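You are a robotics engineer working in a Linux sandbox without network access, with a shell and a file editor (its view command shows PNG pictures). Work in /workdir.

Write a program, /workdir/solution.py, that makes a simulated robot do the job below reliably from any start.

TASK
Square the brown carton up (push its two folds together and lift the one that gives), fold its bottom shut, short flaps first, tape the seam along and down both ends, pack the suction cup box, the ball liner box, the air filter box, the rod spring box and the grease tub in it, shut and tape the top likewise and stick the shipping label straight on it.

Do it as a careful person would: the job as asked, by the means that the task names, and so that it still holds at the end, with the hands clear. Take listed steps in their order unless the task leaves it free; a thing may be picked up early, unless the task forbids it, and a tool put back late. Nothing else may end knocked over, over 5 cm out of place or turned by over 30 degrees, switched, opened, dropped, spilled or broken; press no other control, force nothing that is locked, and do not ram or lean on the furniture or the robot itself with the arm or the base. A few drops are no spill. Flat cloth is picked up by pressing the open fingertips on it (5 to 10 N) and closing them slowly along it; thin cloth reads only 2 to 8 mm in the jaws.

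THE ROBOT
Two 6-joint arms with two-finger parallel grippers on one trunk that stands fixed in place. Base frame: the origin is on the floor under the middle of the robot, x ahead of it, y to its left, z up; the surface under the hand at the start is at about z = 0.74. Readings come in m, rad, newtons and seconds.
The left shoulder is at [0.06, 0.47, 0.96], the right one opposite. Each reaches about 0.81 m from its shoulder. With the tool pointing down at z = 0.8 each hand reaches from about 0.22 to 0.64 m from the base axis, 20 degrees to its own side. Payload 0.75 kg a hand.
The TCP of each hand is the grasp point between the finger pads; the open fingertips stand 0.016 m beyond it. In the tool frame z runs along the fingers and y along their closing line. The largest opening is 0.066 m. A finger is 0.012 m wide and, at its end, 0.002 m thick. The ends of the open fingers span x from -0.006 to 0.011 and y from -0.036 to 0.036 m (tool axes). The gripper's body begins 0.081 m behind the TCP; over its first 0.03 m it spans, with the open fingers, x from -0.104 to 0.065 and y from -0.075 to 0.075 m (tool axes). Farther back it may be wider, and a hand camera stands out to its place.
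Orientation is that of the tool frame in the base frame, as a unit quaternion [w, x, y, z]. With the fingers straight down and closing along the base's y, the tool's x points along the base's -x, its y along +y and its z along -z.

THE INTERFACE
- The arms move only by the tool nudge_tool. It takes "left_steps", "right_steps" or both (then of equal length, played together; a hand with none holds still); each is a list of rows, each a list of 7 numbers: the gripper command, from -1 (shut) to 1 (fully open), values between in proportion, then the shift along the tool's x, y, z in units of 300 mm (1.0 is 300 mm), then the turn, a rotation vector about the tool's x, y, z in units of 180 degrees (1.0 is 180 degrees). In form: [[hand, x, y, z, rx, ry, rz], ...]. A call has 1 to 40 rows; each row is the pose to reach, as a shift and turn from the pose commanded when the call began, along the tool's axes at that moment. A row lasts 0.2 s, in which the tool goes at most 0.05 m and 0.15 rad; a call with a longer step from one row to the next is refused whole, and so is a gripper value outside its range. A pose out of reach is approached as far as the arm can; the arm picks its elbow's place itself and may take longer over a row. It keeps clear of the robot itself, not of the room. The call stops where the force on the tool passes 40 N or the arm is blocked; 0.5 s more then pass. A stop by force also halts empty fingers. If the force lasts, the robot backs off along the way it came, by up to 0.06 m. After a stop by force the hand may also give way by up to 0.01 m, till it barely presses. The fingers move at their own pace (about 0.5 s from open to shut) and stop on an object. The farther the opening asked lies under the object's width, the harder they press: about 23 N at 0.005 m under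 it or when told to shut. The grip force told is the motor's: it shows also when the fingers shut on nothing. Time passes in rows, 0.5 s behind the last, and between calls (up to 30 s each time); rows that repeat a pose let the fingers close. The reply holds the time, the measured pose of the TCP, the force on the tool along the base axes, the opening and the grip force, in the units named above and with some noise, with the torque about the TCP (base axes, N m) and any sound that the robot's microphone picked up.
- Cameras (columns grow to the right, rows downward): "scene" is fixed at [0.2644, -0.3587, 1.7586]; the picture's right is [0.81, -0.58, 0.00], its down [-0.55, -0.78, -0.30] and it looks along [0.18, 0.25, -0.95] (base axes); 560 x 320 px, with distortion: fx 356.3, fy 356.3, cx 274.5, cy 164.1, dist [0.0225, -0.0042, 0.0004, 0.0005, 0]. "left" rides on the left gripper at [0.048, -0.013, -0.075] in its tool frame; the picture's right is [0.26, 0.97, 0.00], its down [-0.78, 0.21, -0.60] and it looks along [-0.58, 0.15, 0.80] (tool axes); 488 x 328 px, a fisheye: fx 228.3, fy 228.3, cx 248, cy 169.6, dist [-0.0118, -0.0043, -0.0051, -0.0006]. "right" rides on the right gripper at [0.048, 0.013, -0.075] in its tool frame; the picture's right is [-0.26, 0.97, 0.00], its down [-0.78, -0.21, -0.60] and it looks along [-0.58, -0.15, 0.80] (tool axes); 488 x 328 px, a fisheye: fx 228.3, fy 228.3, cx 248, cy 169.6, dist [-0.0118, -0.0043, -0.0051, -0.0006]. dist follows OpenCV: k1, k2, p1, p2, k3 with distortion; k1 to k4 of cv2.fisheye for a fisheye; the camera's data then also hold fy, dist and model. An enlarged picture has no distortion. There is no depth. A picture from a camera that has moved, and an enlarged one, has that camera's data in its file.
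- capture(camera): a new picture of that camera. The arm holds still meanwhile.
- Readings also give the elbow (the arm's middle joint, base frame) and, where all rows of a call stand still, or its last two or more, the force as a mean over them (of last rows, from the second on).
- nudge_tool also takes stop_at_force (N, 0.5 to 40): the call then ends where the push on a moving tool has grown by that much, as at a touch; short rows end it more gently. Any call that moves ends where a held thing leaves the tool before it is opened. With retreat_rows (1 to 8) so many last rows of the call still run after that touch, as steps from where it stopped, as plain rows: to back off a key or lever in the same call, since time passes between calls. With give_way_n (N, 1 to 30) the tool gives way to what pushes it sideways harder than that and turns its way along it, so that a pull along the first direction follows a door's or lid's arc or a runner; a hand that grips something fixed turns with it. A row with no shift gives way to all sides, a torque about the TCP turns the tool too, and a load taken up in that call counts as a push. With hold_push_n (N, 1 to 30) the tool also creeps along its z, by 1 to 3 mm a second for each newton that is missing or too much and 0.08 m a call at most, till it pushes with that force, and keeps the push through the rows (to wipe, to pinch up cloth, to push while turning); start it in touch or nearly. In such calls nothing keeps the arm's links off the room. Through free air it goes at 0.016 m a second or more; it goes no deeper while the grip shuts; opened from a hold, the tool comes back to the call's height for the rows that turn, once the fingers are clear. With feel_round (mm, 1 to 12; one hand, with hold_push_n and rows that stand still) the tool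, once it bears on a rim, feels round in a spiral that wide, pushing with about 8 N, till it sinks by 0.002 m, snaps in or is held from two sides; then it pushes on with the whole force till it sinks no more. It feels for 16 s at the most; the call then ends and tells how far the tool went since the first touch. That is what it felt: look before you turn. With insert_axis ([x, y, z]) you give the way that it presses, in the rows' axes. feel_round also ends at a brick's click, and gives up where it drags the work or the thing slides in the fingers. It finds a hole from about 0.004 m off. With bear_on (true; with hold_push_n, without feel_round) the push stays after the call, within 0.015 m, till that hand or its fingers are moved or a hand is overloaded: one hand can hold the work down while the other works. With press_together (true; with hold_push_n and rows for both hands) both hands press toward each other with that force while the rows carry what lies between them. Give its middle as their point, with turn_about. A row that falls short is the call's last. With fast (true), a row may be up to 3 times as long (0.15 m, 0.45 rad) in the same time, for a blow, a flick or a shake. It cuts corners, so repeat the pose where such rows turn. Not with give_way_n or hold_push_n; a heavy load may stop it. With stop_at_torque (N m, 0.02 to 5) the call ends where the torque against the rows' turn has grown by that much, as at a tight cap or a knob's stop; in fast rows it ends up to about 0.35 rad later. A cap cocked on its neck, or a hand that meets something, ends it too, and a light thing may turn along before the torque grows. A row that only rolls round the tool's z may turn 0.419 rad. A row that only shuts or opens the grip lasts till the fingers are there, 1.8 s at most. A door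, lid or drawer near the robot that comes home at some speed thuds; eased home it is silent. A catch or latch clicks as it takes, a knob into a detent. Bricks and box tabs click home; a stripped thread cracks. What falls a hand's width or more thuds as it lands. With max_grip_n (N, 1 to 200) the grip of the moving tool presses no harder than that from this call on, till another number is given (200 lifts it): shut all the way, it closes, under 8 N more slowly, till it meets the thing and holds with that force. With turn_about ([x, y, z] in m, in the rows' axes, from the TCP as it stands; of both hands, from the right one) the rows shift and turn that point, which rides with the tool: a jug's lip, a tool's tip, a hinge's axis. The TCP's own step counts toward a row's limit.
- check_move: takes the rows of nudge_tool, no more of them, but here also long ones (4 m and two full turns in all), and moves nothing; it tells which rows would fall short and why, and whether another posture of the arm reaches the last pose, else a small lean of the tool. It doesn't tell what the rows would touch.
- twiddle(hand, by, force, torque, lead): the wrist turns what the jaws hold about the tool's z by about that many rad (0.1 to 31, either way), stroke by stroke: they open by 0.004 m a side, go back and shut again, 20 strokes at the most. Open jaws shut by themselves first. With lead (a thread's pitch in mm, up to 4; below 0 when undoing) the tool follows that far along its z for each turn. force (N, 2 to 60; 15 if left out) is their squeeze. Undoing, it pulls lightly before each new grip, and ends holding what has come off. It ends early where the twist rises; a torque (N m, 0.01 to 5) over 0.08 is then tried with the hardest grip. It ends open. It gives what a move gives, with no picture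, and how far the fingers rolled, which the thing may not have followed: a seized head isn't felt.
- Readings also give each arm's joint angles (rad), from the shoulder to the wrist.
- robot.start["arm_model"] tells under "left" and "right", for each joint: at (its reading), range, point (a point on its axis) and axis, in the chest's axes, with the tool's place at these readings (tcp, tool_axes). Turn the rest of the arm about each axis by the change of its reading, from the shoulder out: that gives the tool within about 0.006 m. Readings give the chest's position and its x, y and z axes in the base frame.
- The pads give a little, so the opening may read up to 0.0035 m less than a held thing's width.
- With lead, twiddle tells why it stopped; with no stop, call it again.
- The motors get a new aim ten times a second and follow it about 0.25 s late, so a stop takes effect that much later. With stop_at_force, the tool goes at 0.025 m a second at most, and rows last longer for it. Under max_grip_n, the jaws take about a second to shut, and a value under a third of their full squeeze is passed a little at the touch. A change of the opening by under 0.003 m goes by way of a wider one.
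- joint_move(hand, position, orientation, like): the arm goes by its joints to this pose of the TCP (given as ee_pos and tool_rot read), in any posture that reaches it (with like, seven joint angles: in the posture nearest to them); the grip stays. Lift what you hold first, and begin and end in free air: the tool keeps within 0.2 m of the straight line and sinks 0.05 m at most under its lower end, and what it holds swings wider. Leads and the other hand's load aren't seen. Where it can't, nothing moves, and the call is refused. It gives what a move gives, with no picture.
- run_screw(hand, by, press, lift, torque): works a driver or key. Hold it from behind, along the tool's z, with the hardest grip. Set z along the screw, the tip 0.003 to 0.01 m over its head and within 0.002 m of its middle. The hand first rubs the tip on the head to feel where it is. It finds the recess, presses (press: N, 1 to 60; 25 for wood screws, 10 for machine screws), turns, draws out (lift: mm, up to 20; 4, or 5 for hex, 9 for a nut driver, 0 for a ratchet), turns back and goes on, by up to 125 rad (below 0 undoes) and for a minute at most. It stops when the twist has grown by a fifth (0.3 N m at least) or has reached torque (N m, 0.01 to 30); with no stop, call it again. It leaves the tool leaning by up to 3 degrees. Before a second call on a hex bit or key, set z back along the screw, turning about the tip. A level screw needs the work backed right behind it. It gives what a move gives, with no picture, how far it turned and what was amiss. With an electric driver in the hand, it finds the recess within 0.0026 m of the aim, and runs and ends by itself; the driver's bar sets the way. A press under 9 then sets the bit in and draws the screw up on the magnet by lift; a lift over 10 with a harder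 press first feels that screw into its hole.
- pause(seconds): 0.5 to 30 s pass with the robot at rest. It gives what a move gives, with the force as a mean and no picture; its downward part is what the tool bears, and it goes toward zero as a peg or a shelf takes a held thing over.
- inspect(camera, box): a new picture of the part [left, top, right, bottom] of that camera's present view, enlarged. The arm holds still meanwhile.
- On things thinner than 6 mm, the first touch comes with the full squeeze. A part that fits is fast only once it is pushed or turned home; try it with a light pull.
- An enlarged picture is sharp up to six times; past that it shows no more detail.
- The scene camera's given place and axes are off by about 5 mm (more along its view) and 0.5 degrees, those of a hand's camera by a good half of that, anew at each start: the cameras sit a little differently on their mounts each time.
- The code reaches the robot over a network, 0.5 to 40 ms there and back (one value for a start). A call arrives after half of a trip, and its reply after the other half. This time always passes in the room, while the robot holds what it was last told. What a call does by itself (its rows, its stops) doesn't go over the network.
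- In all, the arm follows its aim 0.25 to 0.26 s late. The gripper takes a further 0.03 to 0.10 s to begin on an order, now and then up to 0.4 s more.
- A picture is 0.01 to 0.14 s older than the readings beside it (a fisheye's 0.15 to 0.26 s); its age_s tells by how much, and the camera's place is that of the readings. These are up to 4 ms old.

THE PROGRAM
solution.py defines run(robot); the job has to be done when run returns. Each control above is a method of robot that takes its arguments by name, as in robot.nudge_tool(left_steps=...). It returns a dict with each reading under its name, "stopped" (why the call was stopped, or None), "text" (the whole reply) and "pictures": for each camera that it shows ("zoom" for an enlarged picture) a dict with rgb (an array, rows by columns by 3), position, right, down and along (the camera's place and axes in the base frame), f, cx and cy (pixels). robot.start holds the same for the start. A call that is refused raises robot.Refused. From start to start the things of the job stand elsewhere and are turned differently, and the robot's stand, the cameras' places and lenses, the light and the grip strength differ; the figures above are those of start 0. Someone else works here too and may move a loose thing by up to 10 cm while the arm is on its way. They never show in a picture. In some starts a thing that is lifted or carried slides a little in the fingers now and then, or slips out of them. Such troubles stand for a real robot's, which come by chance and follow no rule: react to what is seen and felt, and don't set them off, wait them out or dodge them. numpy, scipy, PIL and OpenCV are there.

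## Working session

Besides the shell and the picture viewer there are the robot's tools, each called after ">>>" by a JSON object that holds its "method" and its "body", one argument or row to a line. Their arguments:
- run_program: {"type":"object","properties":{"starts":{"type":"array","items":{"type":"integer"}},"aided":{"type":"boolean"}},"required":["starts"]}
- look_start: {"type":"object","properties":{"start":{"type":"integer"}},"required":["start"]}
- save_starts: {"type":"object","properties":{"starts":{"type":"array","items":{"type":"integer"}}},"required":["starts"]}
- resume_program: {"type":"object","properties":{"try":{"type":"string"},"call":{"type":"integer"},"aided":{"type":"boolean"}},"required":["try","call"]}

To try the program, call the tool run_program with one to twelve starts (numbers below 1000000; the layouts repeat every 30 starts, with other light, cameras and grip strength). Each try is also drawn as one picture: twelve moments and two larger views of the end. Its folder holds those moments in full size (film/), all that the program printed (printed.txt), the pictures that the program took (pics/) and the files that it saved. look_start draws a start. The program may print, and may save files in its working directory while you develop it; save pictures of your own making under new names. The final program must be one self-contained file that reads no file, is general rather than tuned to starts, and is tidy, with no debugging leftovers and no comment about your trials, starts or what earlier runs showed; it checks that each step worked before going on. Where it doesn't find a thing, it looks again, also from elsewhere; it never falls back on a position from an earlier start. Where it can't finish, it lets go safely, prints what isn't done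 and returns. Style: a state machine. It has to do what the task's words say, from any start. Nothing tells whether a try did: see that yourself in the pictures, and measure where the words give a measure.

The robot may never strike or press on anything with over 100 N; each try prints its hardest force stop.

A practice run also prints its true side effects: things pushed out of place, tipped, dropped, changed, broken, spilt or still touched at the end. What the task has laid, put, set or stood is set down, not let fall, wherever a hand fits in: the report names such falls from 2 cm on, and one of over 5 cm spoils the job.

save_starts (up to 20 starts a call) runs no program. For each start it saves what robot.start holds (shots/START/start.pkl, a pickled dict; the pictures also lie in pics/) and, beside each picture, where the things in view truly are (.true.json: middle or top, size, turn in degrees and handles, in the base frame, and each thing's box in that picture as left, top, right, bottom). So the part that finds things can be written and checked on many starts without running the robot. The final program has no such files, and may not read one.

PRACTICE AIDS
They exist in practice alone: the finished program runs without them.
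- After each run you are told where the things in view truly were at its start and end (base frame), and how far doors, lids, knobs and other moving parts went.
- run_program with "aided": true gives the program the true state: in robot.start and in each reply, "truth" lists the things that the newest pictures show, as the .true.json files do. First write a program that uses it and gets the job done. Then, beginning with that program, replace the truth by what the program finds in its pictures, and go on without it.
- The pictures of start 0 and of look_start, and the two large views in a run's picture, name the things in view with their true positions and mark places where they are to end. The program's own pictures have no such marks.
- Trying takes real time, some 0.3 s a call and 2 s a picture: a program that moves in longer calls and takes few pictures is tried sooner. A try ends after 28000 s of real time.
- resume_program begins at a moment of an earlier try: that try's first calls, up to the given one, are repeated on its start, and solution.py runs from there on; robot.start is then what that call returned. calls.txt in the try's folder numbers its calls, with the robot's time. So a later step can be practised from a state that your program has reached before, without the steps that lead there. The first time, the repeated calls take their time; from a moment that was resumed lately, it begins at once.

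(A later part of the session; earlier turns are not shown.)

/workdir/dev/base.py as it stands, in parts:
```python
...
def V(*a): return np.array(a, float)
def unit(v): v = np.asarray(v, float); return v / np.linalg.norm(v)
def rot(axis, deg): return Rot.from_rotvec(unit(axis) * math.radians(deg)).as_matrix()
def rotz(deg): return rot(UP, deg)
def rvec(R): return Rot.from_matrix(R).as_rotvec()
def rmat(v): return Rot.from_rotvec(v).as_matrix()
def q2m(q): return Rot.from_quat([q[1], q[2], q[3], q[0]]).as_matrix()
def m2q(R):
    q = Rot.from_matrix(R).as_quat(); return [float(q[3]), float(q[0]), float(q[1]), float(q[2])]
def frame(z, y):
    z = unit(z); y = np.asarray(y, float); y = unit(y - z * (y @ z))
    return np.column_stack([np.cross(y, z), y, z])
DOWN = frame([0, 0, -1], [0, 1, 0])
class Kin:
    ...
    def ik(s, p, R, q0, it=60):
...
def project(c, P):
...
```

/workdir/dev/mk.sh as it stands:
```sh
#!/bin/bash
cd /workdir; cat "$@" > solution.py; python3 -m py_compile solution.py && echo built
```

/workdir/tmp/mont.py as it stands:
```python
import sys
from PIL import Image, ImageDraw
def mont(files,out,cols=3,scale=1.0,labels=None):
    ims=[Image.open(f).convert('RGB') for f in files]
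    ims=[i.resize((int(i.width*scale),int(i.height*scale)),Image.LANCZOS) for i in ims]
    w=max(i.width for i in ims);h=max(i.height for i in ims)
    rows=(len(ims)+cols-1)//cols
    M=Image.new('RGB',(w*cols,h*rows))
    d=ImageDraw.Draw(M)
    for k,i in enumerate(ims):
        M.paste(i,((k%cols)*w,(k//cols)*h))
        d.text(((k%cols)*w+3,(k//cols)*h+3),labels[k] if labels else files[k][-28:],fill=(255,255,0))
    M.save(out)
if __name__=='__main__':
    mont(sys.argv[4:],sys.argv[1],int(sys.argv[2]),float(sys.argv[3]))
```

View /workdir/tmp/a.png

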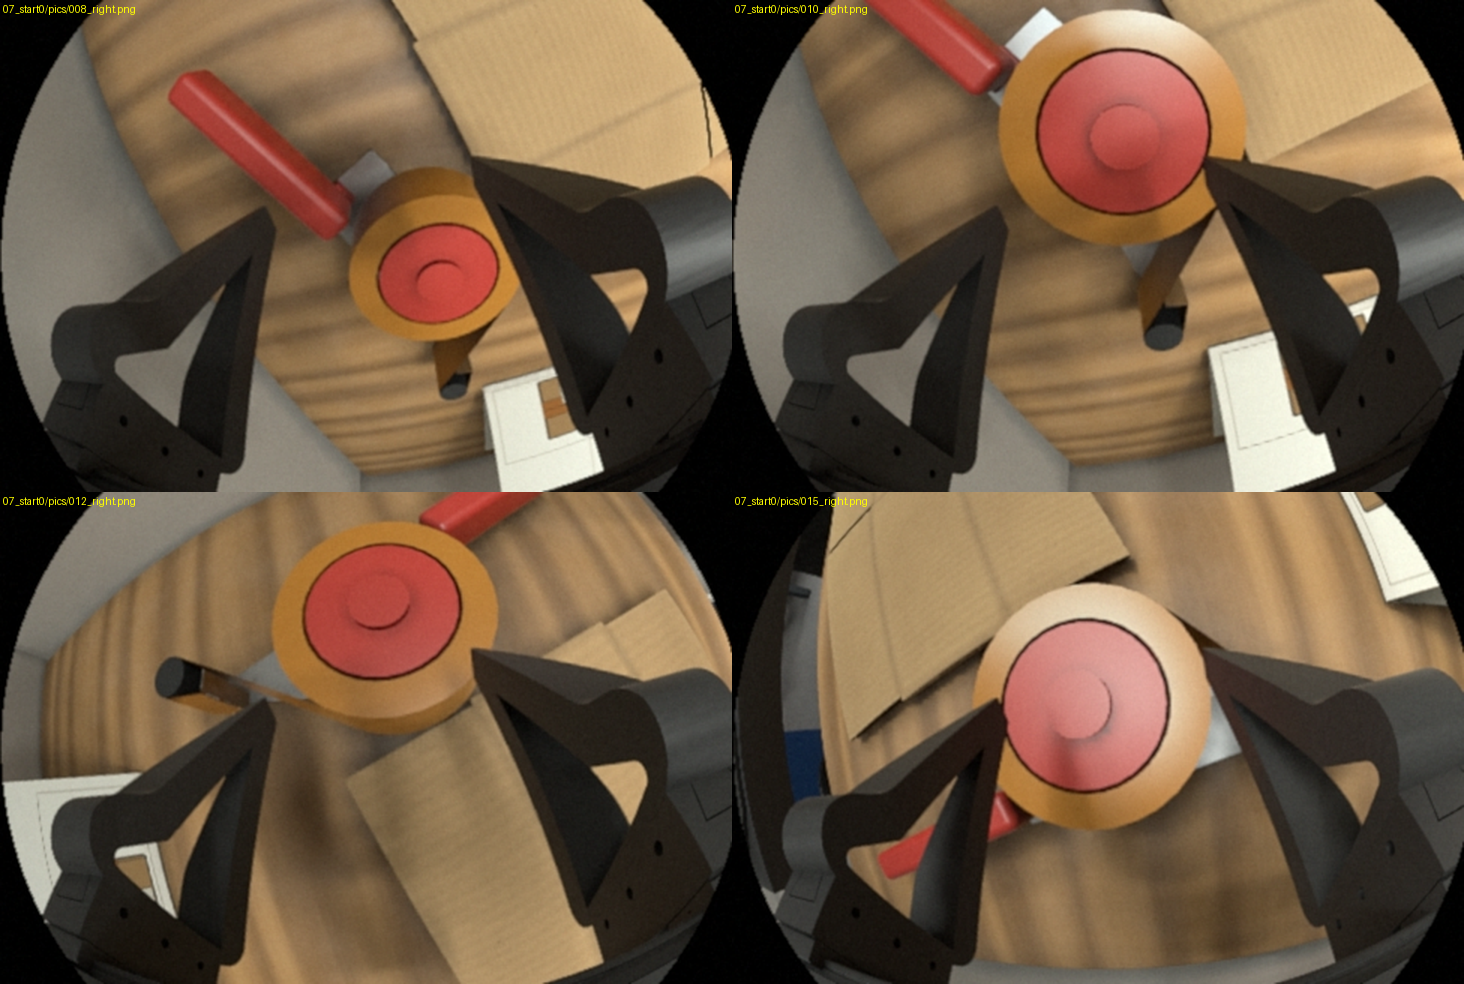

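```bash
cd /workdir; cat > dev/e1.py <<'E'
def zoom(robot,cam,c,P,half):
    u,v=project(c,P)
    return robot.inspect(camera=cam,box=[int(u-half*1.5),int(v-half),int(u+half*1.5),int(v+half)])
def look(robot,h,eye,target,upv):
    # hand camera at eye, looking at target
    a=unit(V(-0.58,-0.15 if h=='right' else 0.15,0.8)); 
    Ct=frame(a,V(0,0,1)); Cw=frame(V(*target)-V(*eye),upv)
    R=Cw@Ct.T; p=V(*eye)-R@V(0.048,0.013 if h=='right' else -0.013,-0.075)
    return p,R
def run(robot):
    head=V(0.60,-0.495,0.77)
    r=robot.joint_move(hand='right',position=[0.3,-0.3,1.05],orientation=m2q(DOWN))
    r=robot.capture(camera='scene'); c=r['pictures']['scene']
    zoom(robot,'scene',c,head,22)
    zoom(robot,'scene',c,V(0.48,-0.52,0.77),45)
    for p,R in ([[0.60,-0.50,0.86],frame([-0.2,0,-1],[0,1,0])],[[0.62,-0.44,0.85],frame([0,-0.5,-0.7],[-1,0,0])],[[0.62,-0.37,0.80],frame([0,-0.5,-0.7],[-1,0,0])],[[0.62,-0.37,1.0],DOWN],[[0.58,-0.62,1.0],DOWN],[[0.58,-0.60,0.83],frame([0,0.2,-0.8],[1,0,0])]):
        try:
            r=robot.joint_move(hand='right',position=p,orientation=m2q(R))
            if p[2]>0.95: continue
            r=robot.capture(camera='right')
            zoom(robot,'right',r['pictures']['right'],head,70)
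        except robot.Refused as e: print(e)
E
dev/mk.sh dev/base.py dev/e1.py
```

```text
built
```

>>> {"method": "run_program", "body": {
  "starts": [0],
  "aided": true
}}

```text
start 0: the program crashed; ended at 1 s after 4 calls; force stops 0; side effects: none; picture: runs/008_start0/film.png
truly, at the start (base frame, m): brown carton middle [0.368, -0.184, 0.742], turned -77.0 degrees; suction cup box middle [0.286, 0.066, 0.76], turned 102.0 degrees; brown carton inside top [0.324, -0.194, 0.823], turned -77.0 degrees; ball liner box middle [0.487, 0.131, 0.755], turned -11.0 degrees; air filter box middle [0.465, 0.04, 0.76], turned 176.0 degrees; rod spring box middle [0.396, 0.134, 0.754], turned -55.0 degrees; grease tub middle [0.309, 0.17, 0.759], turned 70.0 degrees; shipping label middle [0.617, 0.084, 0.815], turned -76.0 degrees; brown carton left bottom flap middle [0.275, -0.169, 0.748], turned to 0.0 degrees (shut 90.0, open 0.0); brown carton left wall middle [0.36, -0.15, 0.748], turned to 2.0 degrees (shut 90.0, open 0.0); brown carton front bottom flap middle [0.279, -0.204, 0.742], turned to 0.0 degrees (shut 90.0, open 0.0); brown carton left top flap middle [0.446, -0.131, 0.748], turned to 0.0 degrees (shut 90.0, open 0.0); folded teal t-shirt middle [0.386, 0.36, 0.791], turned -90.0 degrees; folded teal t-shirt middle [0.387, 0.355, 0.771], turned -89.0 degrees; brown carton front top flap middle [0.457, -0.164, 0.742], turned to 0.0 degrees (shut 90.0, open 0.0); folded teal t-shirt middle [0.385, 0.362, 0.75], turned -91.0 degrees
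truly, at the end (base frame, m): brown carton middle [0.368, -0.184, 0.742], turned -77.0 degrees; suction cup box middle [0.286, 0.066, 0.76], turned 102.0 degrees; brown carton inside top [0.324, -0.194, 0.823], turned -77.0 degrees; ball liner box middle [0.487, 0.131, 0.755], turned -11.0 degrees; air filter box middle [0.465, 0.04, 0.76], turned 176.0 degrees; rod spring box middle [0.396, 0.134, 0.754], turned -55.0 degrees; grease tub middle [0.309, 0.17, 0.759], turned 70.0 degrees; shipping label middle [0.617, 0.084, 0.815], turned -76.0 degrees; brown carton back bottom flap middle [0.313, -0.36, 0.751], turned to 0.0 degrees (shut 90.0, open 0.0); brown carton back wall middle [0.403, -0.34, 0.751], turned to 178.0 degrees (shut 90.0, open 0.0); brown carton front bottom flap middle [0.279, -0.204, 0.742], turned to 0.0 degrees (shut 90.0, open 0.0); brown carton left bottom flap middle [0.275, -0.169, 0.748], turned to 0.0 degrees (shut 90.0, open 0.0); brown carton left wall middle [0.36, -0.15, 0.748], turned to 2.0 degrees (shut 90.0, open 0.0); brown carton left top flap middle [0.446, -0.131, 0.748], turned to 0.0 degrees (shut 90.0, open 0.0); folded teal t-shirt middle [0.386, 0.36, 0.791], turned -90.0 degrees; brown carton back top flap middle [0.492, -0.32, 0.751], turned to 0.0 degrees (shut 90.0, open 0.0)
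truly, parts that move: brown carton left bottom flap turns from 90 (shut) to 0 (open) degrees: 0 at the start, 0 to 0 on the way, 0 at the end; brown carton left wall turns from 90 (shut) to 0 (open) degrees: 2 at the start, 2 to 2 on the way, 2 at the end; brown carton front bottom flap turns from 90 (shut) to 0 (open) degrees: 0 at the start, 0 to 0 on the way, 0 at the end; brown carton left top flap turns from 90 (shut) to 0 (open) degrees: 0 at the start, 0 to 0 on the way, 0 at the end; brown carton front top flap turns from 90 (shut) to 0 (open) degrees: 0 at the start, 0 to 0 on the way, 0 at the end; brown carton back bottom flap turns from 90 (shut) to 0 (open) degrees: 0 at the start, 0 to 0 on the way, 0 at the end; brown carton back wall turns from 90 (shut) to 0 (open) degrees: 178 at the start, 178 to 178 on the way, 178 at the end; brown carton back top flap turns from 90 (shut) to 0 (open) degrees: 0 at the start, 0 to 0 on the way, 0 at the end
Traceback (most recent call last):
  File "solution.py", line 100, in run
    zoom(robot,'scene',c,V(0.48,-0.52,0.77),45)
    ~~~~^^^^^^^^^^^^^^^^^^^^^^^^^^^^^^^^^^^^^^^
  File "solution.py", line 88, in zoom
    return robot.inspect(camera=cam,box=[int(u-half*1.5),int(v-half),int(u+half*1.5),int(v+half)])
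           ~~~~~~~~~~~~~^^^^^^^^^^^^^^^^^^^^^^^^^^^^^^^^^^^^^^^^^^^^^^^^^^^^^^^^^^^^^^^^^^^^^^^^^^
Refused: 325 is not a number from 0 to 320
```

```bash
cd /workdir; d=$(ls -d runs/*|tail -1); python3 tmp/mont.py tmp/a.png 3 1.0 $d/pics/*zoom.png
```

```text
(no output)
```

View /workdir/tmp/a.png

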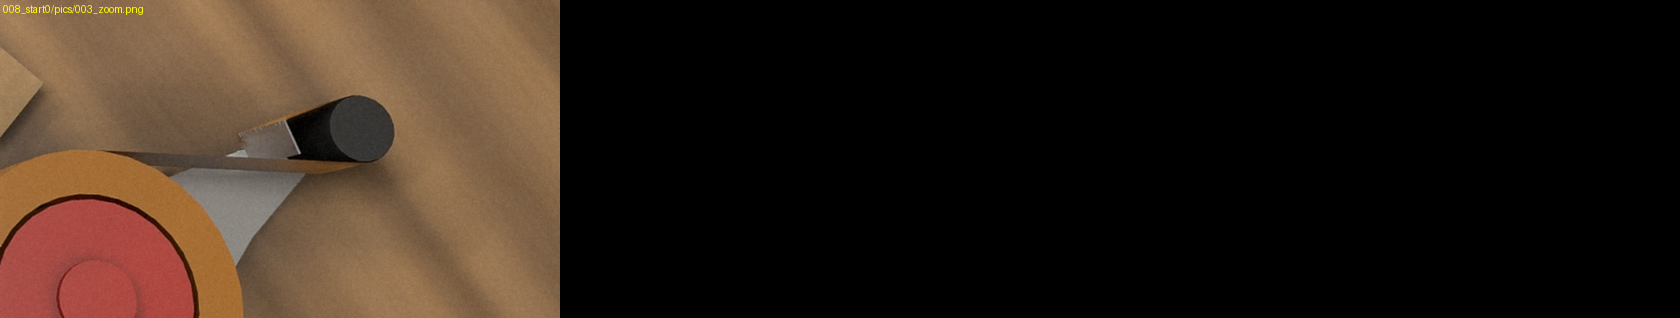

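```bash
cd /workdir; python3 - <<'E'
s=open('dev/e1.py').read()
s=s.replace("    return robot.inspect(camera=cam,box=[int(u-half*1.5),int(v-half),int(u+half*1.5),int(v+half)])",
"    H,W=c['rgb'].shape[:2]\n    return robot.inspect(camera=cam,box=[int(max(0,u-half*1.5)),int(max(0,v-half)),int(min(W,u+half*1.5)),int(min(H,v+half))])")
open('dev/e1.py','w').write(s)
E
dev/mk.sh dev/base.py dev/e1.py
```

```text
built
```

>>> {"method": "run_program", "body": {
  "starts": [0],
  "aided": true
}}

```text
start 0: the program ran to its end; ended at 9 s after 18 calls; force stops 1, the hardest at 40 N; side effects: none; picture: runs/009_start0/film.png
truly, at the start (base frame, m): brown carton middle [0.368, -0.184, 0.742], turned -77.0 degrees; suction cup box middle [0.286, 0.066, 0.76], turned 102.0 degrees; brown carton inside top [0.324, -0.194, 0.823], turned -77.0 degrees; ball liner box middle [0.487, 0.131, 0.755], turned -11.0 degrees; air filter box middle [0.465, 0.04, 0.76], turned 176.0 degrees; rod spring box middle [0.396, 0.134, 0.754], turned -55.0 degrees; grease tub middle [0.309, 0.17, 0.759], turned 70.0 degrees; shipping label middle [0.617, 0.084, 0.815], turned -76.0 degrees; brown carton left bottom flap middle [0.275, -0.169, 0.748], turned to 0.0 degrees (shut 90.0, open 0.0); brown carton left wall middle [0.36, -0.15, 0.748], turned to 2.0 degrees (shut 90.0, open 0.0); brown carton front bottom flap middle [0.279, -0.204, 0.742], turned to 0.0 degrees (shut 90.0, open 0.0); brown carton left top flap middle [0.446, -0.131, 0.748], turned to 0.0 degrees (shut 90.0, open 0.0); folded teal t-shirt middle [0.386, 0.36, 0.791], turned -90.0 degrees; folded teal t-shirt middle [0.387, 0.355, 0.771], turned -89.0 degrees; brown carton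 front top flap middle [0.457, -0.164, 0.742], turned to 0.0 degrees (shut 90.0, open 0.0); folded teal t-shirt middle [0.385, 0.362, 0.75], turned -91.0 degrees
truly, at the end (base frame, m): brown carton middle [0.368, -0.184, 0.742], turned -77.0 degrees; suction cup box middle [0.286, 0.066, 0.76], turned 102.0 degrees; brown carton inside top [0.324, -0.194, 0.823], turned -77.0 degrees; ball liner box middle [0.487, 0.131, 0.755], turned -11.0 degrees; air filter box middle [0.465, 0.04, 0.76], turned 176.0 degrees; rod spring box middle [0.396, 0.134, 0.754], turned -55.0 degrees; grease tub middle [0.309, 0.17, 0.759], turned 70.0 degrees; shipping label middle [0.617, 0.084, 0.815], turned -76.0 degrees; red tape gun middle [0.479, -0.513, 0.769], turned 25.0 degrees; brown carton right top flap middle [0.496, -0.355, 0.745], turned to -0.0 degrees (shut 90.0, open 0.0); brown carton back top flap middle [0.492, -0.32, 0.751], turned to 0.0 degrees (shut 90.0, open 0.0); brown carton right wall middle [0.41, -0.375, 0.745], turned to 2.0 degrees (shut 90.0, open 0.0); brown carton back wall middle [0.403, -0.34, 0.751], turned to 178.0 degrees (shut 90.0, open 0.0); brown carton left wall middle [0.36, -0.15, 0.748], turned to 2.0 degrees (shut 90.0, open 0.0); brown carton left top flap middle [0.446, -0.131, 0.748], turned to 0.0 degrees (shut 90.0, open 0.0); folded teal t-shirt middle [0.386, 0.36, 0.791], turned -90.0 degrees
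truly, parts that move: brown carton left bottom flap turns from 90 (shut) to 0 (open) degrees: 0 at the start, 0 to 0 on the way, 0 at the end; brown carton left wall turns from 90 (shut) to 0 (open) degrees: 2 at the start, 2 to 2 on the way, 2 at the end; brown carton front bottom flap turns from 90 (shut) to 0 (open) degrees: 0 at the start, 0 to 0 on the way, 0 at the end; brown carton left top flap turns from 90 (shut) to 0 (open) degrees: 0 at the start, 0 to 0 on the way, 0 at the end; brown carton front top flap turns from 90 (shut) to 0 (open) degrees: 0 at the start, 0 to 0 on the way, 0 at the end; brown carton back bottom flap turns from 90 (shut) to 0 (open) degrees: 0 at the start, 0 to 0 on the way, 0 at the end; brown carton back wall turns from 90 (shut) to 0 (open) degrees: 178 at the start, 178 to 178 on the way, 178 at the end; brown carton back top flap turns from 90 (shut) to 0 (open) degrees: 0 at the start, 0 to 0 on the way, 0 at the end
it found no way there; nothing moved
```

```bash
cd /workdir; d=$(ls -d runs/*|tail -1); python3 tmp/mont.py tmp/a.png 3 1.0 $d/pics/*zoom.png
```

```text
(no output)
```

View /workdir/tmp/a.png

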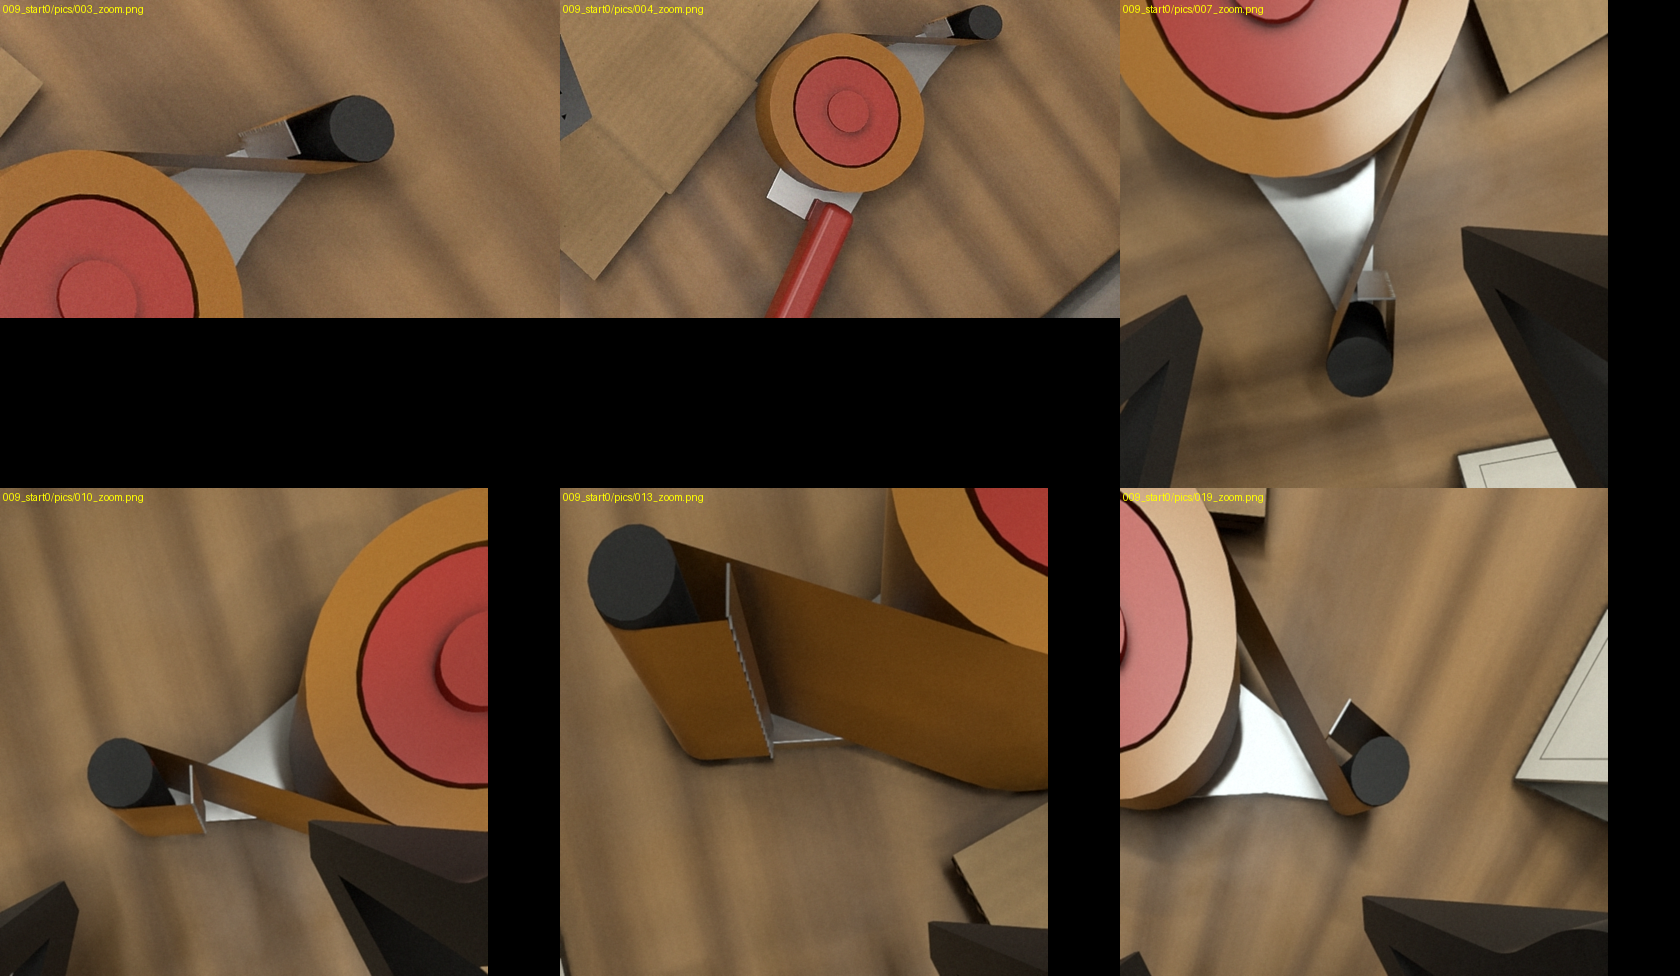

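```bash
cd /workdir; cat > tmp/camerr.py <<'E'
import sys; sys.path.insert(0,'dev')
from base import *
import pickle
from scipy.optimize import least_squares
def corners(t):
    s=np.array(t['size'])/2; R=rotz(t['yaw'])
    return np.array(t['centre'])+np.array([[a,b,c] for a in(-1,1) for b in (-1,1) for c in(-1,1)])*s@R.T
def adj(c,x):
    R=rmat(x[:3]); d=dict(c); d['position']=c['position']+x[3:6]
    for k in('right','down','along'): d[k]=R@c[k]
    return d
for s in range(30):
    st=pickle.load(open(f'shots/{s}/start.pkl','rb'))
    out=f'{s:2d}'
    for cam in ('scene','left','right'):
        c=st['pictures'][cam]
        th=[t for t in json.load(open(f'shots/{s}/pics/000_{cam}.true.json'))['things'] if 'box' in t and (t['name'].endswith('box') or t['name']=='shipping label')]
        if len(th)<2: out+=' | '+' '*40; continue
        def res(x):
            d=adj(c,x); r=[]
            for t in th:
                uv=project(d,corners(t)); r+=list(np.r_[uv.min(0),uv.max(0)]-t['box'])
            return np.r_[r,x[3:]/0.02]
        o=least_squares(res,np.zeros(6))
        out+=f" | {cam[0]} {np.round(np.degrees(o.x[:3]),1)} {np.round(o.x[3:]*1000)} n{len(th)} {np.sqrt(np.mean(o.fun**2)):.1f}"
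    print(out)
E
python3 tmp/camerr.py
```

```text
 0 | s [-0.2 -0.2  0. ] [ 1.  0. 10.] n5 0.6 | l [-0.3 -4.5 -1.5] [ -9.  10. -13.] n5 1.0 | r [-6.5 -5.4 -7. ] [-49.  64. -26.] n5 6.2
 1 | s [-0.3  0.5 -0.9] [14.  4.  7.] n5 1.8 | l [-3.5  1.5  1.7] [7. 6. 1.] n5 0.6 | r [ 2.4 -8.1 -8.5] [ -50.   57. -105.] n4 7.8
 2 | s [-0.   0.5  0.3] [ 5. -4. -1.] n5 0.9 | l [-1.8  5.1  4.9] [ 16. -11.  19.] n5 1.6 | r [ 2.  -9.3  3.8] [-39.   5. -31.] n2 3.7
 3 | s [0.1 1.3 1. ] [24.  4.  6.] n5 2.0 | l [-0.2 -2.  -3.5] [-1. 16. -7.] n5 2.3 | r [-0.3 -7.  -4.5] [-44.  36. -56.] n5 3.3
 4 | s [ 0.2  0.4 -0. ] [ 7.  0. 11.] n5 0.7 | l [-3.1 -0.2  1.3] [-10.  16.  -3.] n5 0.9 | r [ -2.5 -11.6  -0.9] [-39.  51. -68.] n5 9.6
 5 | s [-0.3  1.   0.6] [21. -9. 10.] n4 1.5 | l [-1.  -1.3  1. ] [ -7.  17. -13.] n5 1.1 | r [-19.1 -11.9  -7. ] [-53. 137. -19.] n5 10.0
 6 | s [ 0.8  0.6 -0.1] [ 2.  0. -1.] n5 0.3 | l [-6.9 -0.7 -4.9] [-16.  43.  -6.] n5 3.9 | r [-10.8  10.2   8.2] [96. 85. 48.] n3 7.4
 7 | s [-0.3  0.4  0.2] [ 5.  1. -6.] n5 0.3 | l [2.6 1.3 0.7] [11. 10. -1.] n5 0.5 | r [ -7.6 -12.5  -1.8] [-49.  93. -62.] n4 9.6
 8 | s [ 0.6 -0.6 -0.1] [ 0. -2. -3.] n5 0.4 | l [-5.   1.9 -1.2] [-3.  5.  2.] n5 0.7 | r [10.  -0.2 -5.4] [  6.  10. -97.] n2 2.2
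 9 | s [ 0.3  0.5 -0.9] [  9.   2. -15.] n5 0.7 | l [0.4 1.2 1.3] [  1.   1. -14.] n5 0.9 | r [-5.4 -9.3 -7. ] [-57.  73. -54.] n5 9.9
10 | s [ 0.7  0.7 -0.7] [10. -9. -1.] n5 1.5 | l [-1.2 -0.9  1.3] [-0. -1. -8.] n5 0.8 | r [-6.5 -8.6 -4.3] [-71.  74.   8.] n5 6.4
11 | s [-0.  -1.4 -0.2] [-25. -14.  26.] n4 2.1 | l [-3.8 -0.6  3.5] [-6.  8. -3.] n5 2.2 | r [-1.3  9.4  7.6] [ 97. -19.  63.] n4 7.9
12 | s [-0.3  0.3  0.2] [ 3. -4. 13.] n5 0.3 | l [-8.  -1.4  1.3] [-10.  47. -17.] n4 5.4 | r [ -9.1 -34.7 -22. ] [-225.  131. -109.] n4 11.3
13 | s [-0.2  0.1 -0.5] [ 7. -1.  1.] n5 0.5 | l [-3.5  0.7  6.1] [-18.  13.  13.] n5 6.0 | r [-0.  -2.4 -3.5] [-38.  26. -12.] n4 5.8
14 | s [-0.6  0.4 -0. ] [ 6.  2. 18.] n5 0.8 | l [ 2.4 -0.9 -0.7] [-5. -2. -8.] n5 0.6 | r [ -0.5 -23.2  -1.7] [ -99.   54. -139.] n4 6.3
15 | s [0.2 0.2 0.2] [-1. -0.  4.] n5 0.4 | l [ -1.6 -11.4   0.6] [-33.  -1. -35.] n5 7.2 | r [ 3.6 -9.8 -1.3] [-43.  22. -93.] n4 6.7
16 | s [ 0.2  0.4 -0.3] [ 7.  1. 13.] n5 0.8 | l [-1.   0.2  2.8] [-7. -7.  1.] n5 0.7 | r [ 6.9 -8.3 -3.7] [-53.  16. -61.] n5 7.3
17 | s [-0.9  0.2 -0.4] [-3. -0. 11.] n5 0.4 | l [-0.9 -3.6  0.5] [ -2.  -0. -11.] n5 0.8 | r [  0.2  -5.2 -15.8] [-65.  56. -22.] n4 7.4
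18 | s [-0.4  0.3 -0.5] [1. 1. 8.] n5 0.4 | l [-0.8  1.7  3.9] [ 8. -5.  7.] n5 0.7 | r [ -8.9 -19.8  -4.1] [-121.   80.  -25.] n3 4.1
19 | s [ 1.7 -0.3  0.4] [ -9. -35.  19.] n5 2.7 | l [-4.9  0.8 -1.2] [-0. 29. 10.] n5 2.7 | r [ 2.8 -5.5 -1.6] [-21.  31. -55.] n5 11.7
20 | s [-0.3  0.1 -0.1] [ 3. -2. -3.] n5 0.4 | l [-1.4 -3.9  0.8] [-26. -11. -14.] n5 1.5 | r [ 1.5 -7.3 -3.5] [-44.  36. -62.] n4 5.2
21 | s [-1.   0.8  0.5] [12. -1. 14.] n5 1.2 | l [-1.7  4.2 -0.2] [11. 13.  9.] n5 2.0 | r [ 0.4 -9.3 -8.9] [-64.  42. -27.] n5 10.8
22 | s [-0.1  0.7 -1.4] [11. 10.  1.] n5 2.1 | l [-0.9 -1.3  3.1] [ 2.  7. -7.] n4 0.8 | r [-0.7 -7.9 -5.6] [-76.  81. -44.] n5 8.4
23 | s [ 0.8 -0.4  0.5] [ -0. -20.  14.] n4 1.4 | l [ 2.1 -1.3 -0.1] [ 9.  1. -1.] n5 1.3 | r [-15.5 -10.8  -7.6] [-129.  110.   57.] n4 6.3
24 | s [ 0.3  1.  -0.2] [ 1. -5.  7.] n5 0.4 |                                          | r [  0.3 -10.8  -8.4] [-69.  94. -70.] n4 3.8
25 | s [-0.4  0.4  0. ] [2. 6. 6.] n5 0.8 | l [-2.1  0.3  4.1] [ -8.  -9. -10.] n5 1.2 | r [ -4.5 -20.  -13.4] [-172.  105.  -47.] n5 11.3
26 | s [ 0.2 -0.3  0.2] [ 1. -6.  5.] n5 0.4 |                                          | r [-0.9 -2.2  0.7] [-25.  18. -30.] n3 3.8
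27 | s [-0.2 -0.3  0. ] [ 5.  1. -4.] n4 0.4 | l [-2.2 -5.  -3.7] [-26.  32. -31.] n5 3.4 | r [-6.6 -6.5 -5.1] [-30.  92. -48.] n5 9.1
28 | s [ 0.2  1.  -0.8] [ 1.  1. 53.] n4 1.9 | l [ 0.1  0.1 -2.3] [-4. -0.  5.] n5 0.6 | r [12.2 -8.5 -6.1] [ -39.    7. -117.] n4 6.9
29 | s [ 0.3  0.8 -0.4] [ 3. -4.  9.] n5 0.4 | l [ 5.  -0.2 -2.2] [-10. -10.  -5.] n5 2.4 | r [13.6 -5.   1.1] [ -23.  -33. -103.] n3 3.8
```

```bash
cd /workdir; cat > dev/rec.py <<'E'
import pickle
class Rec:
    """development only: logs every call and reply"""
    def __init__(s, robot):
        s._r = robot; s.start = robot.start; s.Refused = robot.Refused; s.n = 0
        s.f = open('log.pkl', 'wb'); pickle.dump(('start', {}, robot.start), s.f); s.f.flush()
    def __getattr__(s, name):
        def call(**k):
            s.n += 1
            r = getattr(s._r, name)(**k)
            pickle.dump((name, k, r), s.f); s.f.flush()
            return r
        return call
E
cat > tmp/util.py <<'E'
import sys,pickle,glob,os
sys.path.insert(0,'/workdir/dev'); sys.path.insert(0,'/workdir/tmp')
def rundir(n=None):
    if n is None: return sorted(glob.glob('/workdir/runs/*'),key=lambda d:(int(os.path.basename(d).split('_')[0]),d))[-1]
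    return glob.glob(f'/workdir/runs/{int(n):03d}_*')[0] if str(n).isdigit() else n
def load(n=None):
    out=[]
    with open(rundir(n)+'/log.pkl','rb') as f:
        while True:
            try: out.append(pickle.load(f))
            except Exception: break
    return out
E
cat > dev/e1.py <<'E'
def run(robot):
    robot=Rec(robot)
    robot.joint_move(hand='right',position=[0.1,-0.72,1.05],orientation=m2q(rotz(-60)@DOWN))
    robot.joint_move(hand='left',position=[0.2,0.6,1.05],orientation=m2q(DOWN))
    r=robot.capture(camera='scene'); c=r['pictures']['scene']
    for i in range(3):
        for j in range(3):
            robot.inspect(camera='scene',box=[i*186,j*106,i*186+188,j*106+107])
    rng=np.random.default_rng(1)
    for h,sg in (('right',-1),('left',1)):
        kin=Kin(robot.start['arm_model'][h],V(0,0,0.96))
        q=kin.at; n=0
        while n<24:
            p=V(rng.uniform(0.3,0.52),(rng.uniform(-0.5,0.05) if sg<0 else rng.uniform(-0.2,0.15)),rng.uniform(0.9,1.05))
            a=rng.uniform(0,6.28)
            R=rot([np.cos(a),np.sin(a),0],rng.uniform(0,45))@rotz(rng.uniform(-90,90))@DOWN
            q2,e=kin.ik(p,R,kin.at)
            if e>1e-3 or abs(q2[3])>1.6: continue
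            pic=dict(position=p+R@V(0.048,0,-0.075)); al=R@V(-0.58,0,0.8)
            if al[2]>-0.55: continue
            try: r=robot.joint_move(hand=h,position=list(p),orientation=m2q(R),like=list(np.insert(q2,2,0)))
            except robot.Refused as e: print(e); continue
            robot.pause(seconds=0.5)
            robot.capture(camera=h); n+=1
        robot.joint_move(hand=h,position=[0.25,0.55*sg,1.05],orientation=m2q(DOWN))
E
dev/mk.sh dev/base.py dev/rec.py dev/e1.py
```

```text
built
```

>>> {"method": "run_program", "body": {
  "starts": [9,1],
  "aided": true
}}

```text
start 9: the program ran to its end; ended at 143 s after 158 calls; force stops 1, the hardest at 40 N; side effects: none; picture: runs/010_start9/film.png
truly, at the start (base frame, m): suction cup box middle [0.324, 0.103, 0.76], turned -176.0 degrees; brown carton inside top [0.365, -0.095, 0.823], turned -90.0 degrees; ball liner box middle [0.295, 0.19, 0.755], turned -90.0 degrees; air filter box middle [0.44, 0.096, 0.76], turned 127.0 degrees; rod spring box middle [0.471, 0.218, 0.754], turned 67.0 degrees; grease tub middle [0.386, 0.185, 0.759], turned -86.0 degrees; shipping label middle [0.59, 0.14, 0.815], turned -90.0 degrees; brown carton front bottom flap middle [0.319, -0.095, 0.742], turned to 0.0 degrees (shut 90.0, open 0.0); brown carton left bottom flap middle [0.323, -0.06, 0.748], turned to 0.0 degrees (shut 90.0, open 0.0); brown carton back bottom flap middle [0.319, -0.255, 0.751], turned to 0.0 degrees (shut 90.0, open 0.0); brown carton left wall middle [0.41, -0.06, 0.748], turned to 2.0 degrees (shut 90.0, open 0.0); brown carton back wall middle [0.41, -0.255, 0.751], turned to 178.0 degrees (shut 90.0, open 0.0); brown carton left top flap middle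 [0.497, -0.06, 0.748], turned to 0.0 degrees (shut 90.0, open 0.0); brown carton front top flap middle [0.501, -0.095, 0.742], turned to 0.0 degrees (shut 90.0, open 0.0); brown carton back top flap middle [0.501, -0.255, 0.751], turned to 0.0 degrees (shut 90.0, open 0.0); folded teal t-shirt middle [0.386, 0.41, 0.791], turned -90.0 degrees
truly, at the end (base frame, m): brown carton middle [0.41, -0.095, 0.742], turned -90.0 degrees; suction cup box middle [0.324, 0.103, 0.76], turned -176.0 degrees; brown carton inside top [0.365, -0.095, 0.823], turned -90.0 degrees; ball liner box middle [0.295, 0.19, 0.755], turned -90.0 degrees; air filter box middle [0.44, 0.096, 0.76], turned 127.0 degrees; rod spring box middle [0.471, 0.218, 0.754], turned 67.0 degrees; grease tub middle [0.386, 0.185, 0.759], turned -86.0 degrees; shipping label middle [0.59, 0.14, 0.815], turned -90.0 degrees; grey cloth tray middle [0.645, 0.42, 0.752], turned -90.0 degrees; folded teal t-shirt middle [0.386, 0.41, 0.791], turned -90.0 degrees; folded teal t-shirt middle [0.387, 0.405, 0.771], turned -89.0 degrees; folded teal t-shirt middle [0.385, 0.412, 0.75], turned -91.0 degrees; red tape gun middle [0.434, -0.486, 0.769], turned 10.0 degrees; brown carton right bottom flap middle [0.323, -0.29, 0.745], turned to -0.0 degrees (shut 90.0, open 0.0); label feeder middle [0.616, 0.14, 0.777], turned -90.0 degrees; brown carton back bottom flap middle [0.319, -0.255, 0.751], turned to 0.0 degrees (shut 90.0, open 0.0)
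truly, parts that move: brown carton front bottom flap turns from 90 (shut) to 0 (open) degrees: 0 at the start, 0 to 0 on the way, 0 at the end; brown carton left bottom flap turns from 90 (shut) to 0 (open) degrees: 0 at the start, 0 to 0 on the way, 0 at the end; brown carton back bottom flap turns from 90 (shut) to 0 (open) degrees: 0 at the start, 0 to 0 on the way, 0 at the end; brown carton left wall turns from 90 (shut) to 0 (open) degrees: 2 at the start, 2 to 2 on the way, 2 at the end; brown carton back wall turns from 90 (shut) to 0 (open) degrees: 178 at the start, 178 to 178 on the way, 178 at the end; brown carton left top flap turns from 90 (shut) to 0 (open) degrees: 0 at the start, 0 to 0 on the way, 0 at the end; brown carton front top flap turns from 90 (shut) to 0 (open) degrees: 0 at the start, 0 to 0 on the way, 0 at the end; brown carton back top flap turns from 90 (shut) to 0 (open) degrees: 0 at the start, 0 to 0 on the way, 0 at the end

start 1: the program ran to its end; ended at 144 s after 158 calls; force stops 1, the hardest at 40 N; side effects: none; picture: runs/010_start1/film.png
truly, at the start (base frame, m): brown carton middle [0.326, -0.138, 0.742], turned -73.0 degrees; suction cup box middle [0.342, 0.079, 0.76], turned -104.0 degrees; brown carton inside top [0.283, -0.151, 0.823], turned -73.0 degrees; ball liner box middle [0.371, 0.169, 0.755], turned 50.0 degrees; air filter box middle [0.447, 0.057, 0.76], turned 29.0 degrees; rod spring box middle [0.538, 0.034, 0.754], turned -8.0 degrees; grease tub middle [0.512, 0.147, 0.759], turned 83.0 degrees; shipping label middle [0.642, 0.089, 0.815], turned -65.0 degrees; brown carton back wall middle [0.372, -0.291, 0.751], turned to 178.0 degrees (shut 90.0, open 0.0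); brown carton left top flap middle [0.399, -0.079, 0.748], turned to 0.0 degrees (shut 90.0, open 0.0); brown carton back top flap middle [0.459, -0.264, 0.751], turned to 0.0 degrees (shut 90.0, open 0.0); brown carton left wall middle [0.316, -0.104, 0.748], turned to 2.0 degrees (shut 90.0, open 0.0); brown carton back bottom flap middle [0.284, -0.317, 0.751], turned to 0.0 degrees (shut 90.0, open 0.0); brown carton front top flap middle [0.413, -0.111, 0.742], turned to 0.0 degrees (shut 90.0, open 0.0); brown carton front bottom flap middle [0.238, -0.164, 0.742], turned to 0.0 degrees (shut 90.0, open 0.0); brown carton left bottom flap middle [0.232, -0.129, 0.748], turned to 0.0 degrees (shut 90.0, open 0.0)
truly, at the end (base frame, m): brown carton middle [0.326, -0.138, 0.742], turned -73.0 degrees; suction cup box middle [0.342, 0.079, 0.76], turned -104.0 degrees; brown carton inside top [0.283, -0.151, 0.823], turned -73.0 degrees; ball liner box middle [0.371, 0.169, 0.755], turned 50.0 degrees; air filter box middle [0.447, 0.057, 0.76], turned 29.0 degrees; rod spring box middle [0.538, 0.034, 0.754], turned -8.0 degrees; grease tub middle [0.512, 0.147, 0.759], turned 83.0 degrees; shipping label middle [0.642, 0.089, 0.815], turned -65.0 degrees; folded teal t-shirt middle [0.386, 0.36, 0.791], turned -90.0 degrees; folded teal t-shirt middle [0.387, 0.355, 0.771], turned -89.0 degrees; brown carton back bottom flap middle [0.284, -0.317, 0.751], turned to 0.0 degrees (shut 90.0, open 0.0); folded teal t-shirt middle [0.385, 0.362, 0.75], turned -91.0 degrees; red tape gun middle [0.499, -0.527, 0.769], turned -6.0 degrees; brown carton back wall middle [0.372, -0.291, 0.751], turned to 178.0 degrees (shut 90.0, open 0.0)
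truly, parts that move: brown carton back wall turns from 90 (shut) to 0 (open) degrees: 178 at the start, 178 to 178 on the way, 178 at the end; brown carton left top flap turns from 90 (shut) to 0 (open) degrees: 0 at the start, 0 to 0 on the way, 0 at the end; brown carton back top flap turns from 90 (shut) to 0 (open) degrees: 0 at the start, 0 to 0 on the way, 0 at the end; brown carton left wall turns from 90 (shut) to 0 (open) degrees: 2 at the start, 2 to 2 on the way, 2 at the end; brown carton back bottom flap turns from 90 (shut) to 0 (open) degrees: 0 at the start, 0 to 0 on the way, 0 at the end; brown carton front top flap turns from 90 (shut) to 0 (open) degrees: 0 at the start, 0 to 0 on the way, 0 at the end; brown carton front bottom flap turns from 90 (shut) to 0 (open) degrees: 0 at the start, 0 to 0 on the way, 0 at the end; brown carton left bottom flap turns from 90 (shut) to 0 (open) degrees: 0 at the start, 0 to 0 on the way, 0 at the end
```

```bash
cd /workdir; cat > tmp/t.py <<'E'
from util import *
from base import *
for d in ('runs/010_start9',):
    L=load('/workdir/'+d)
    for i,(n,k,r) in enumerate(L):
        if r.get('stopped'): print(i,n,k,r['stopped'],r['right_ee_pos'],r['left_ee_pos'],r['right_force'])
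    for i,(n,k,r) in enumerate(L):
        if n=='joint_move' and i<50:
            h=k['hand']; r2=L[i+1][2]
            if h+'_ee_pos' not in r2: continue
            print(h[0],np.round(k['position'],2),np.round((V(*r2[h+'_ee_pos'])-k['position'])*1000,1),np.round(np.degrees(rvec(q2m(r2[h+'_tool_rot'])@q2m(k['orientation']).T)),1),r2.get(h+'_mean force'))
    c=[r for n,k,r in L if n=='capture'][1]
    print(c.keys())
E
cd tmp; python3 t.py; cd ..; d=runs/010_start9; python3 tmp/mont.py tmp/a.png 4 0.8 $d/pics/003_scene.png $(ls $d/pics/*_right.png | sed -n 2,8p)
```

```text
1 joint_move {'hand': 'right', 'position': [0.1, -0.72, 1.05], 'orientation': [0.0, 0.4999999999999999, 0.8660254037844386, 0.0]} stopped (right hand): the force on the tool passed its limit at 40 N (the readings are from after the stop); the commanded pose is now the measured one [0.3622, -0.5762, 1.0238] [0.3158, 0.1572, 1.0542] [-5.0, 2.8, -1.8]
r [ 0.1  -0.72  1.05] [262.7 143.7 -26.5] [ 0.3  6.  29.7] None
r [0.41 0.02 0.92] [ -3.3  -2.6 -12.5] [-1.4  0.7  0.4] [-6.7, -8.6, -1.18]
r [ 0.48 -0.27  0.98] [  0.   -0.1 -15.6] [-0.9  1.7  0.2] [7.22, 2.04, -0.39]
r [ 0.37 -0.07  0.95] [-3.2 -2.9 -9.6] [-0.9  1.   0.3] [-4.31, -5.45, -0.61]
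r [ 0.34 -0.36  1.01] [ 0.7  1.2 -8.2] [-0.8  1.   0. ] [5.63, 2.47, -0.16]
r [ 0.41 -0.44  0.99] [-1.1  1.3 -7.7] [-0.   1.3  0.4] [4.89, 0.46, 0.36]
r [ 0.43 -0.36  1.03] [-2.5 -2.3 -7. ] [-0.3  1.2 -0.1] [-5.08, -3.22, -2.18]
r [ 0.33 -0.05  1.  ] [-2.3 -3.1 -9.3] [-1.5  0.5  0.2] [-3.56, -5.71, -1.83]
r [ 0.35 -0.15  1.02] [ -0.4   1.3 -12.8] [-1.6  1.2  0.5] [4.8, 5.36, 1.28]
r [ 0.48 -0.47  1.02] [-2.5  0.1 -7.1] [-0.3  0.9 -0.3] [-6.64, 0.52, -2.04]
r [ 0.45 -0.4   0.96] [ -0.6  -3.  -11.4] [-0.1  1.7 -0.7] [6.09, -0.08, 0.02]
r [ 0.52 -0.37  0.94] [-3.9 -3.1 -8.5] [-0.2  1.5 -0.4] [-6.95, -0.97, -0.63]
r [ 0.45 -0.43  0.96] [ -0.1  -1.1 -13.2] [-0.   1.7  0. ] [6.84, 1.32, -1.07]
r [ 0.32 -0.39  0.94] [ 0.1 -2.1 -5.9] [-0.6  1.  -0.8] [5.22, 1.26, -0.41]
dict_keys(['stopped', 'text', 'taken', 'truth', 'pictures'])
```

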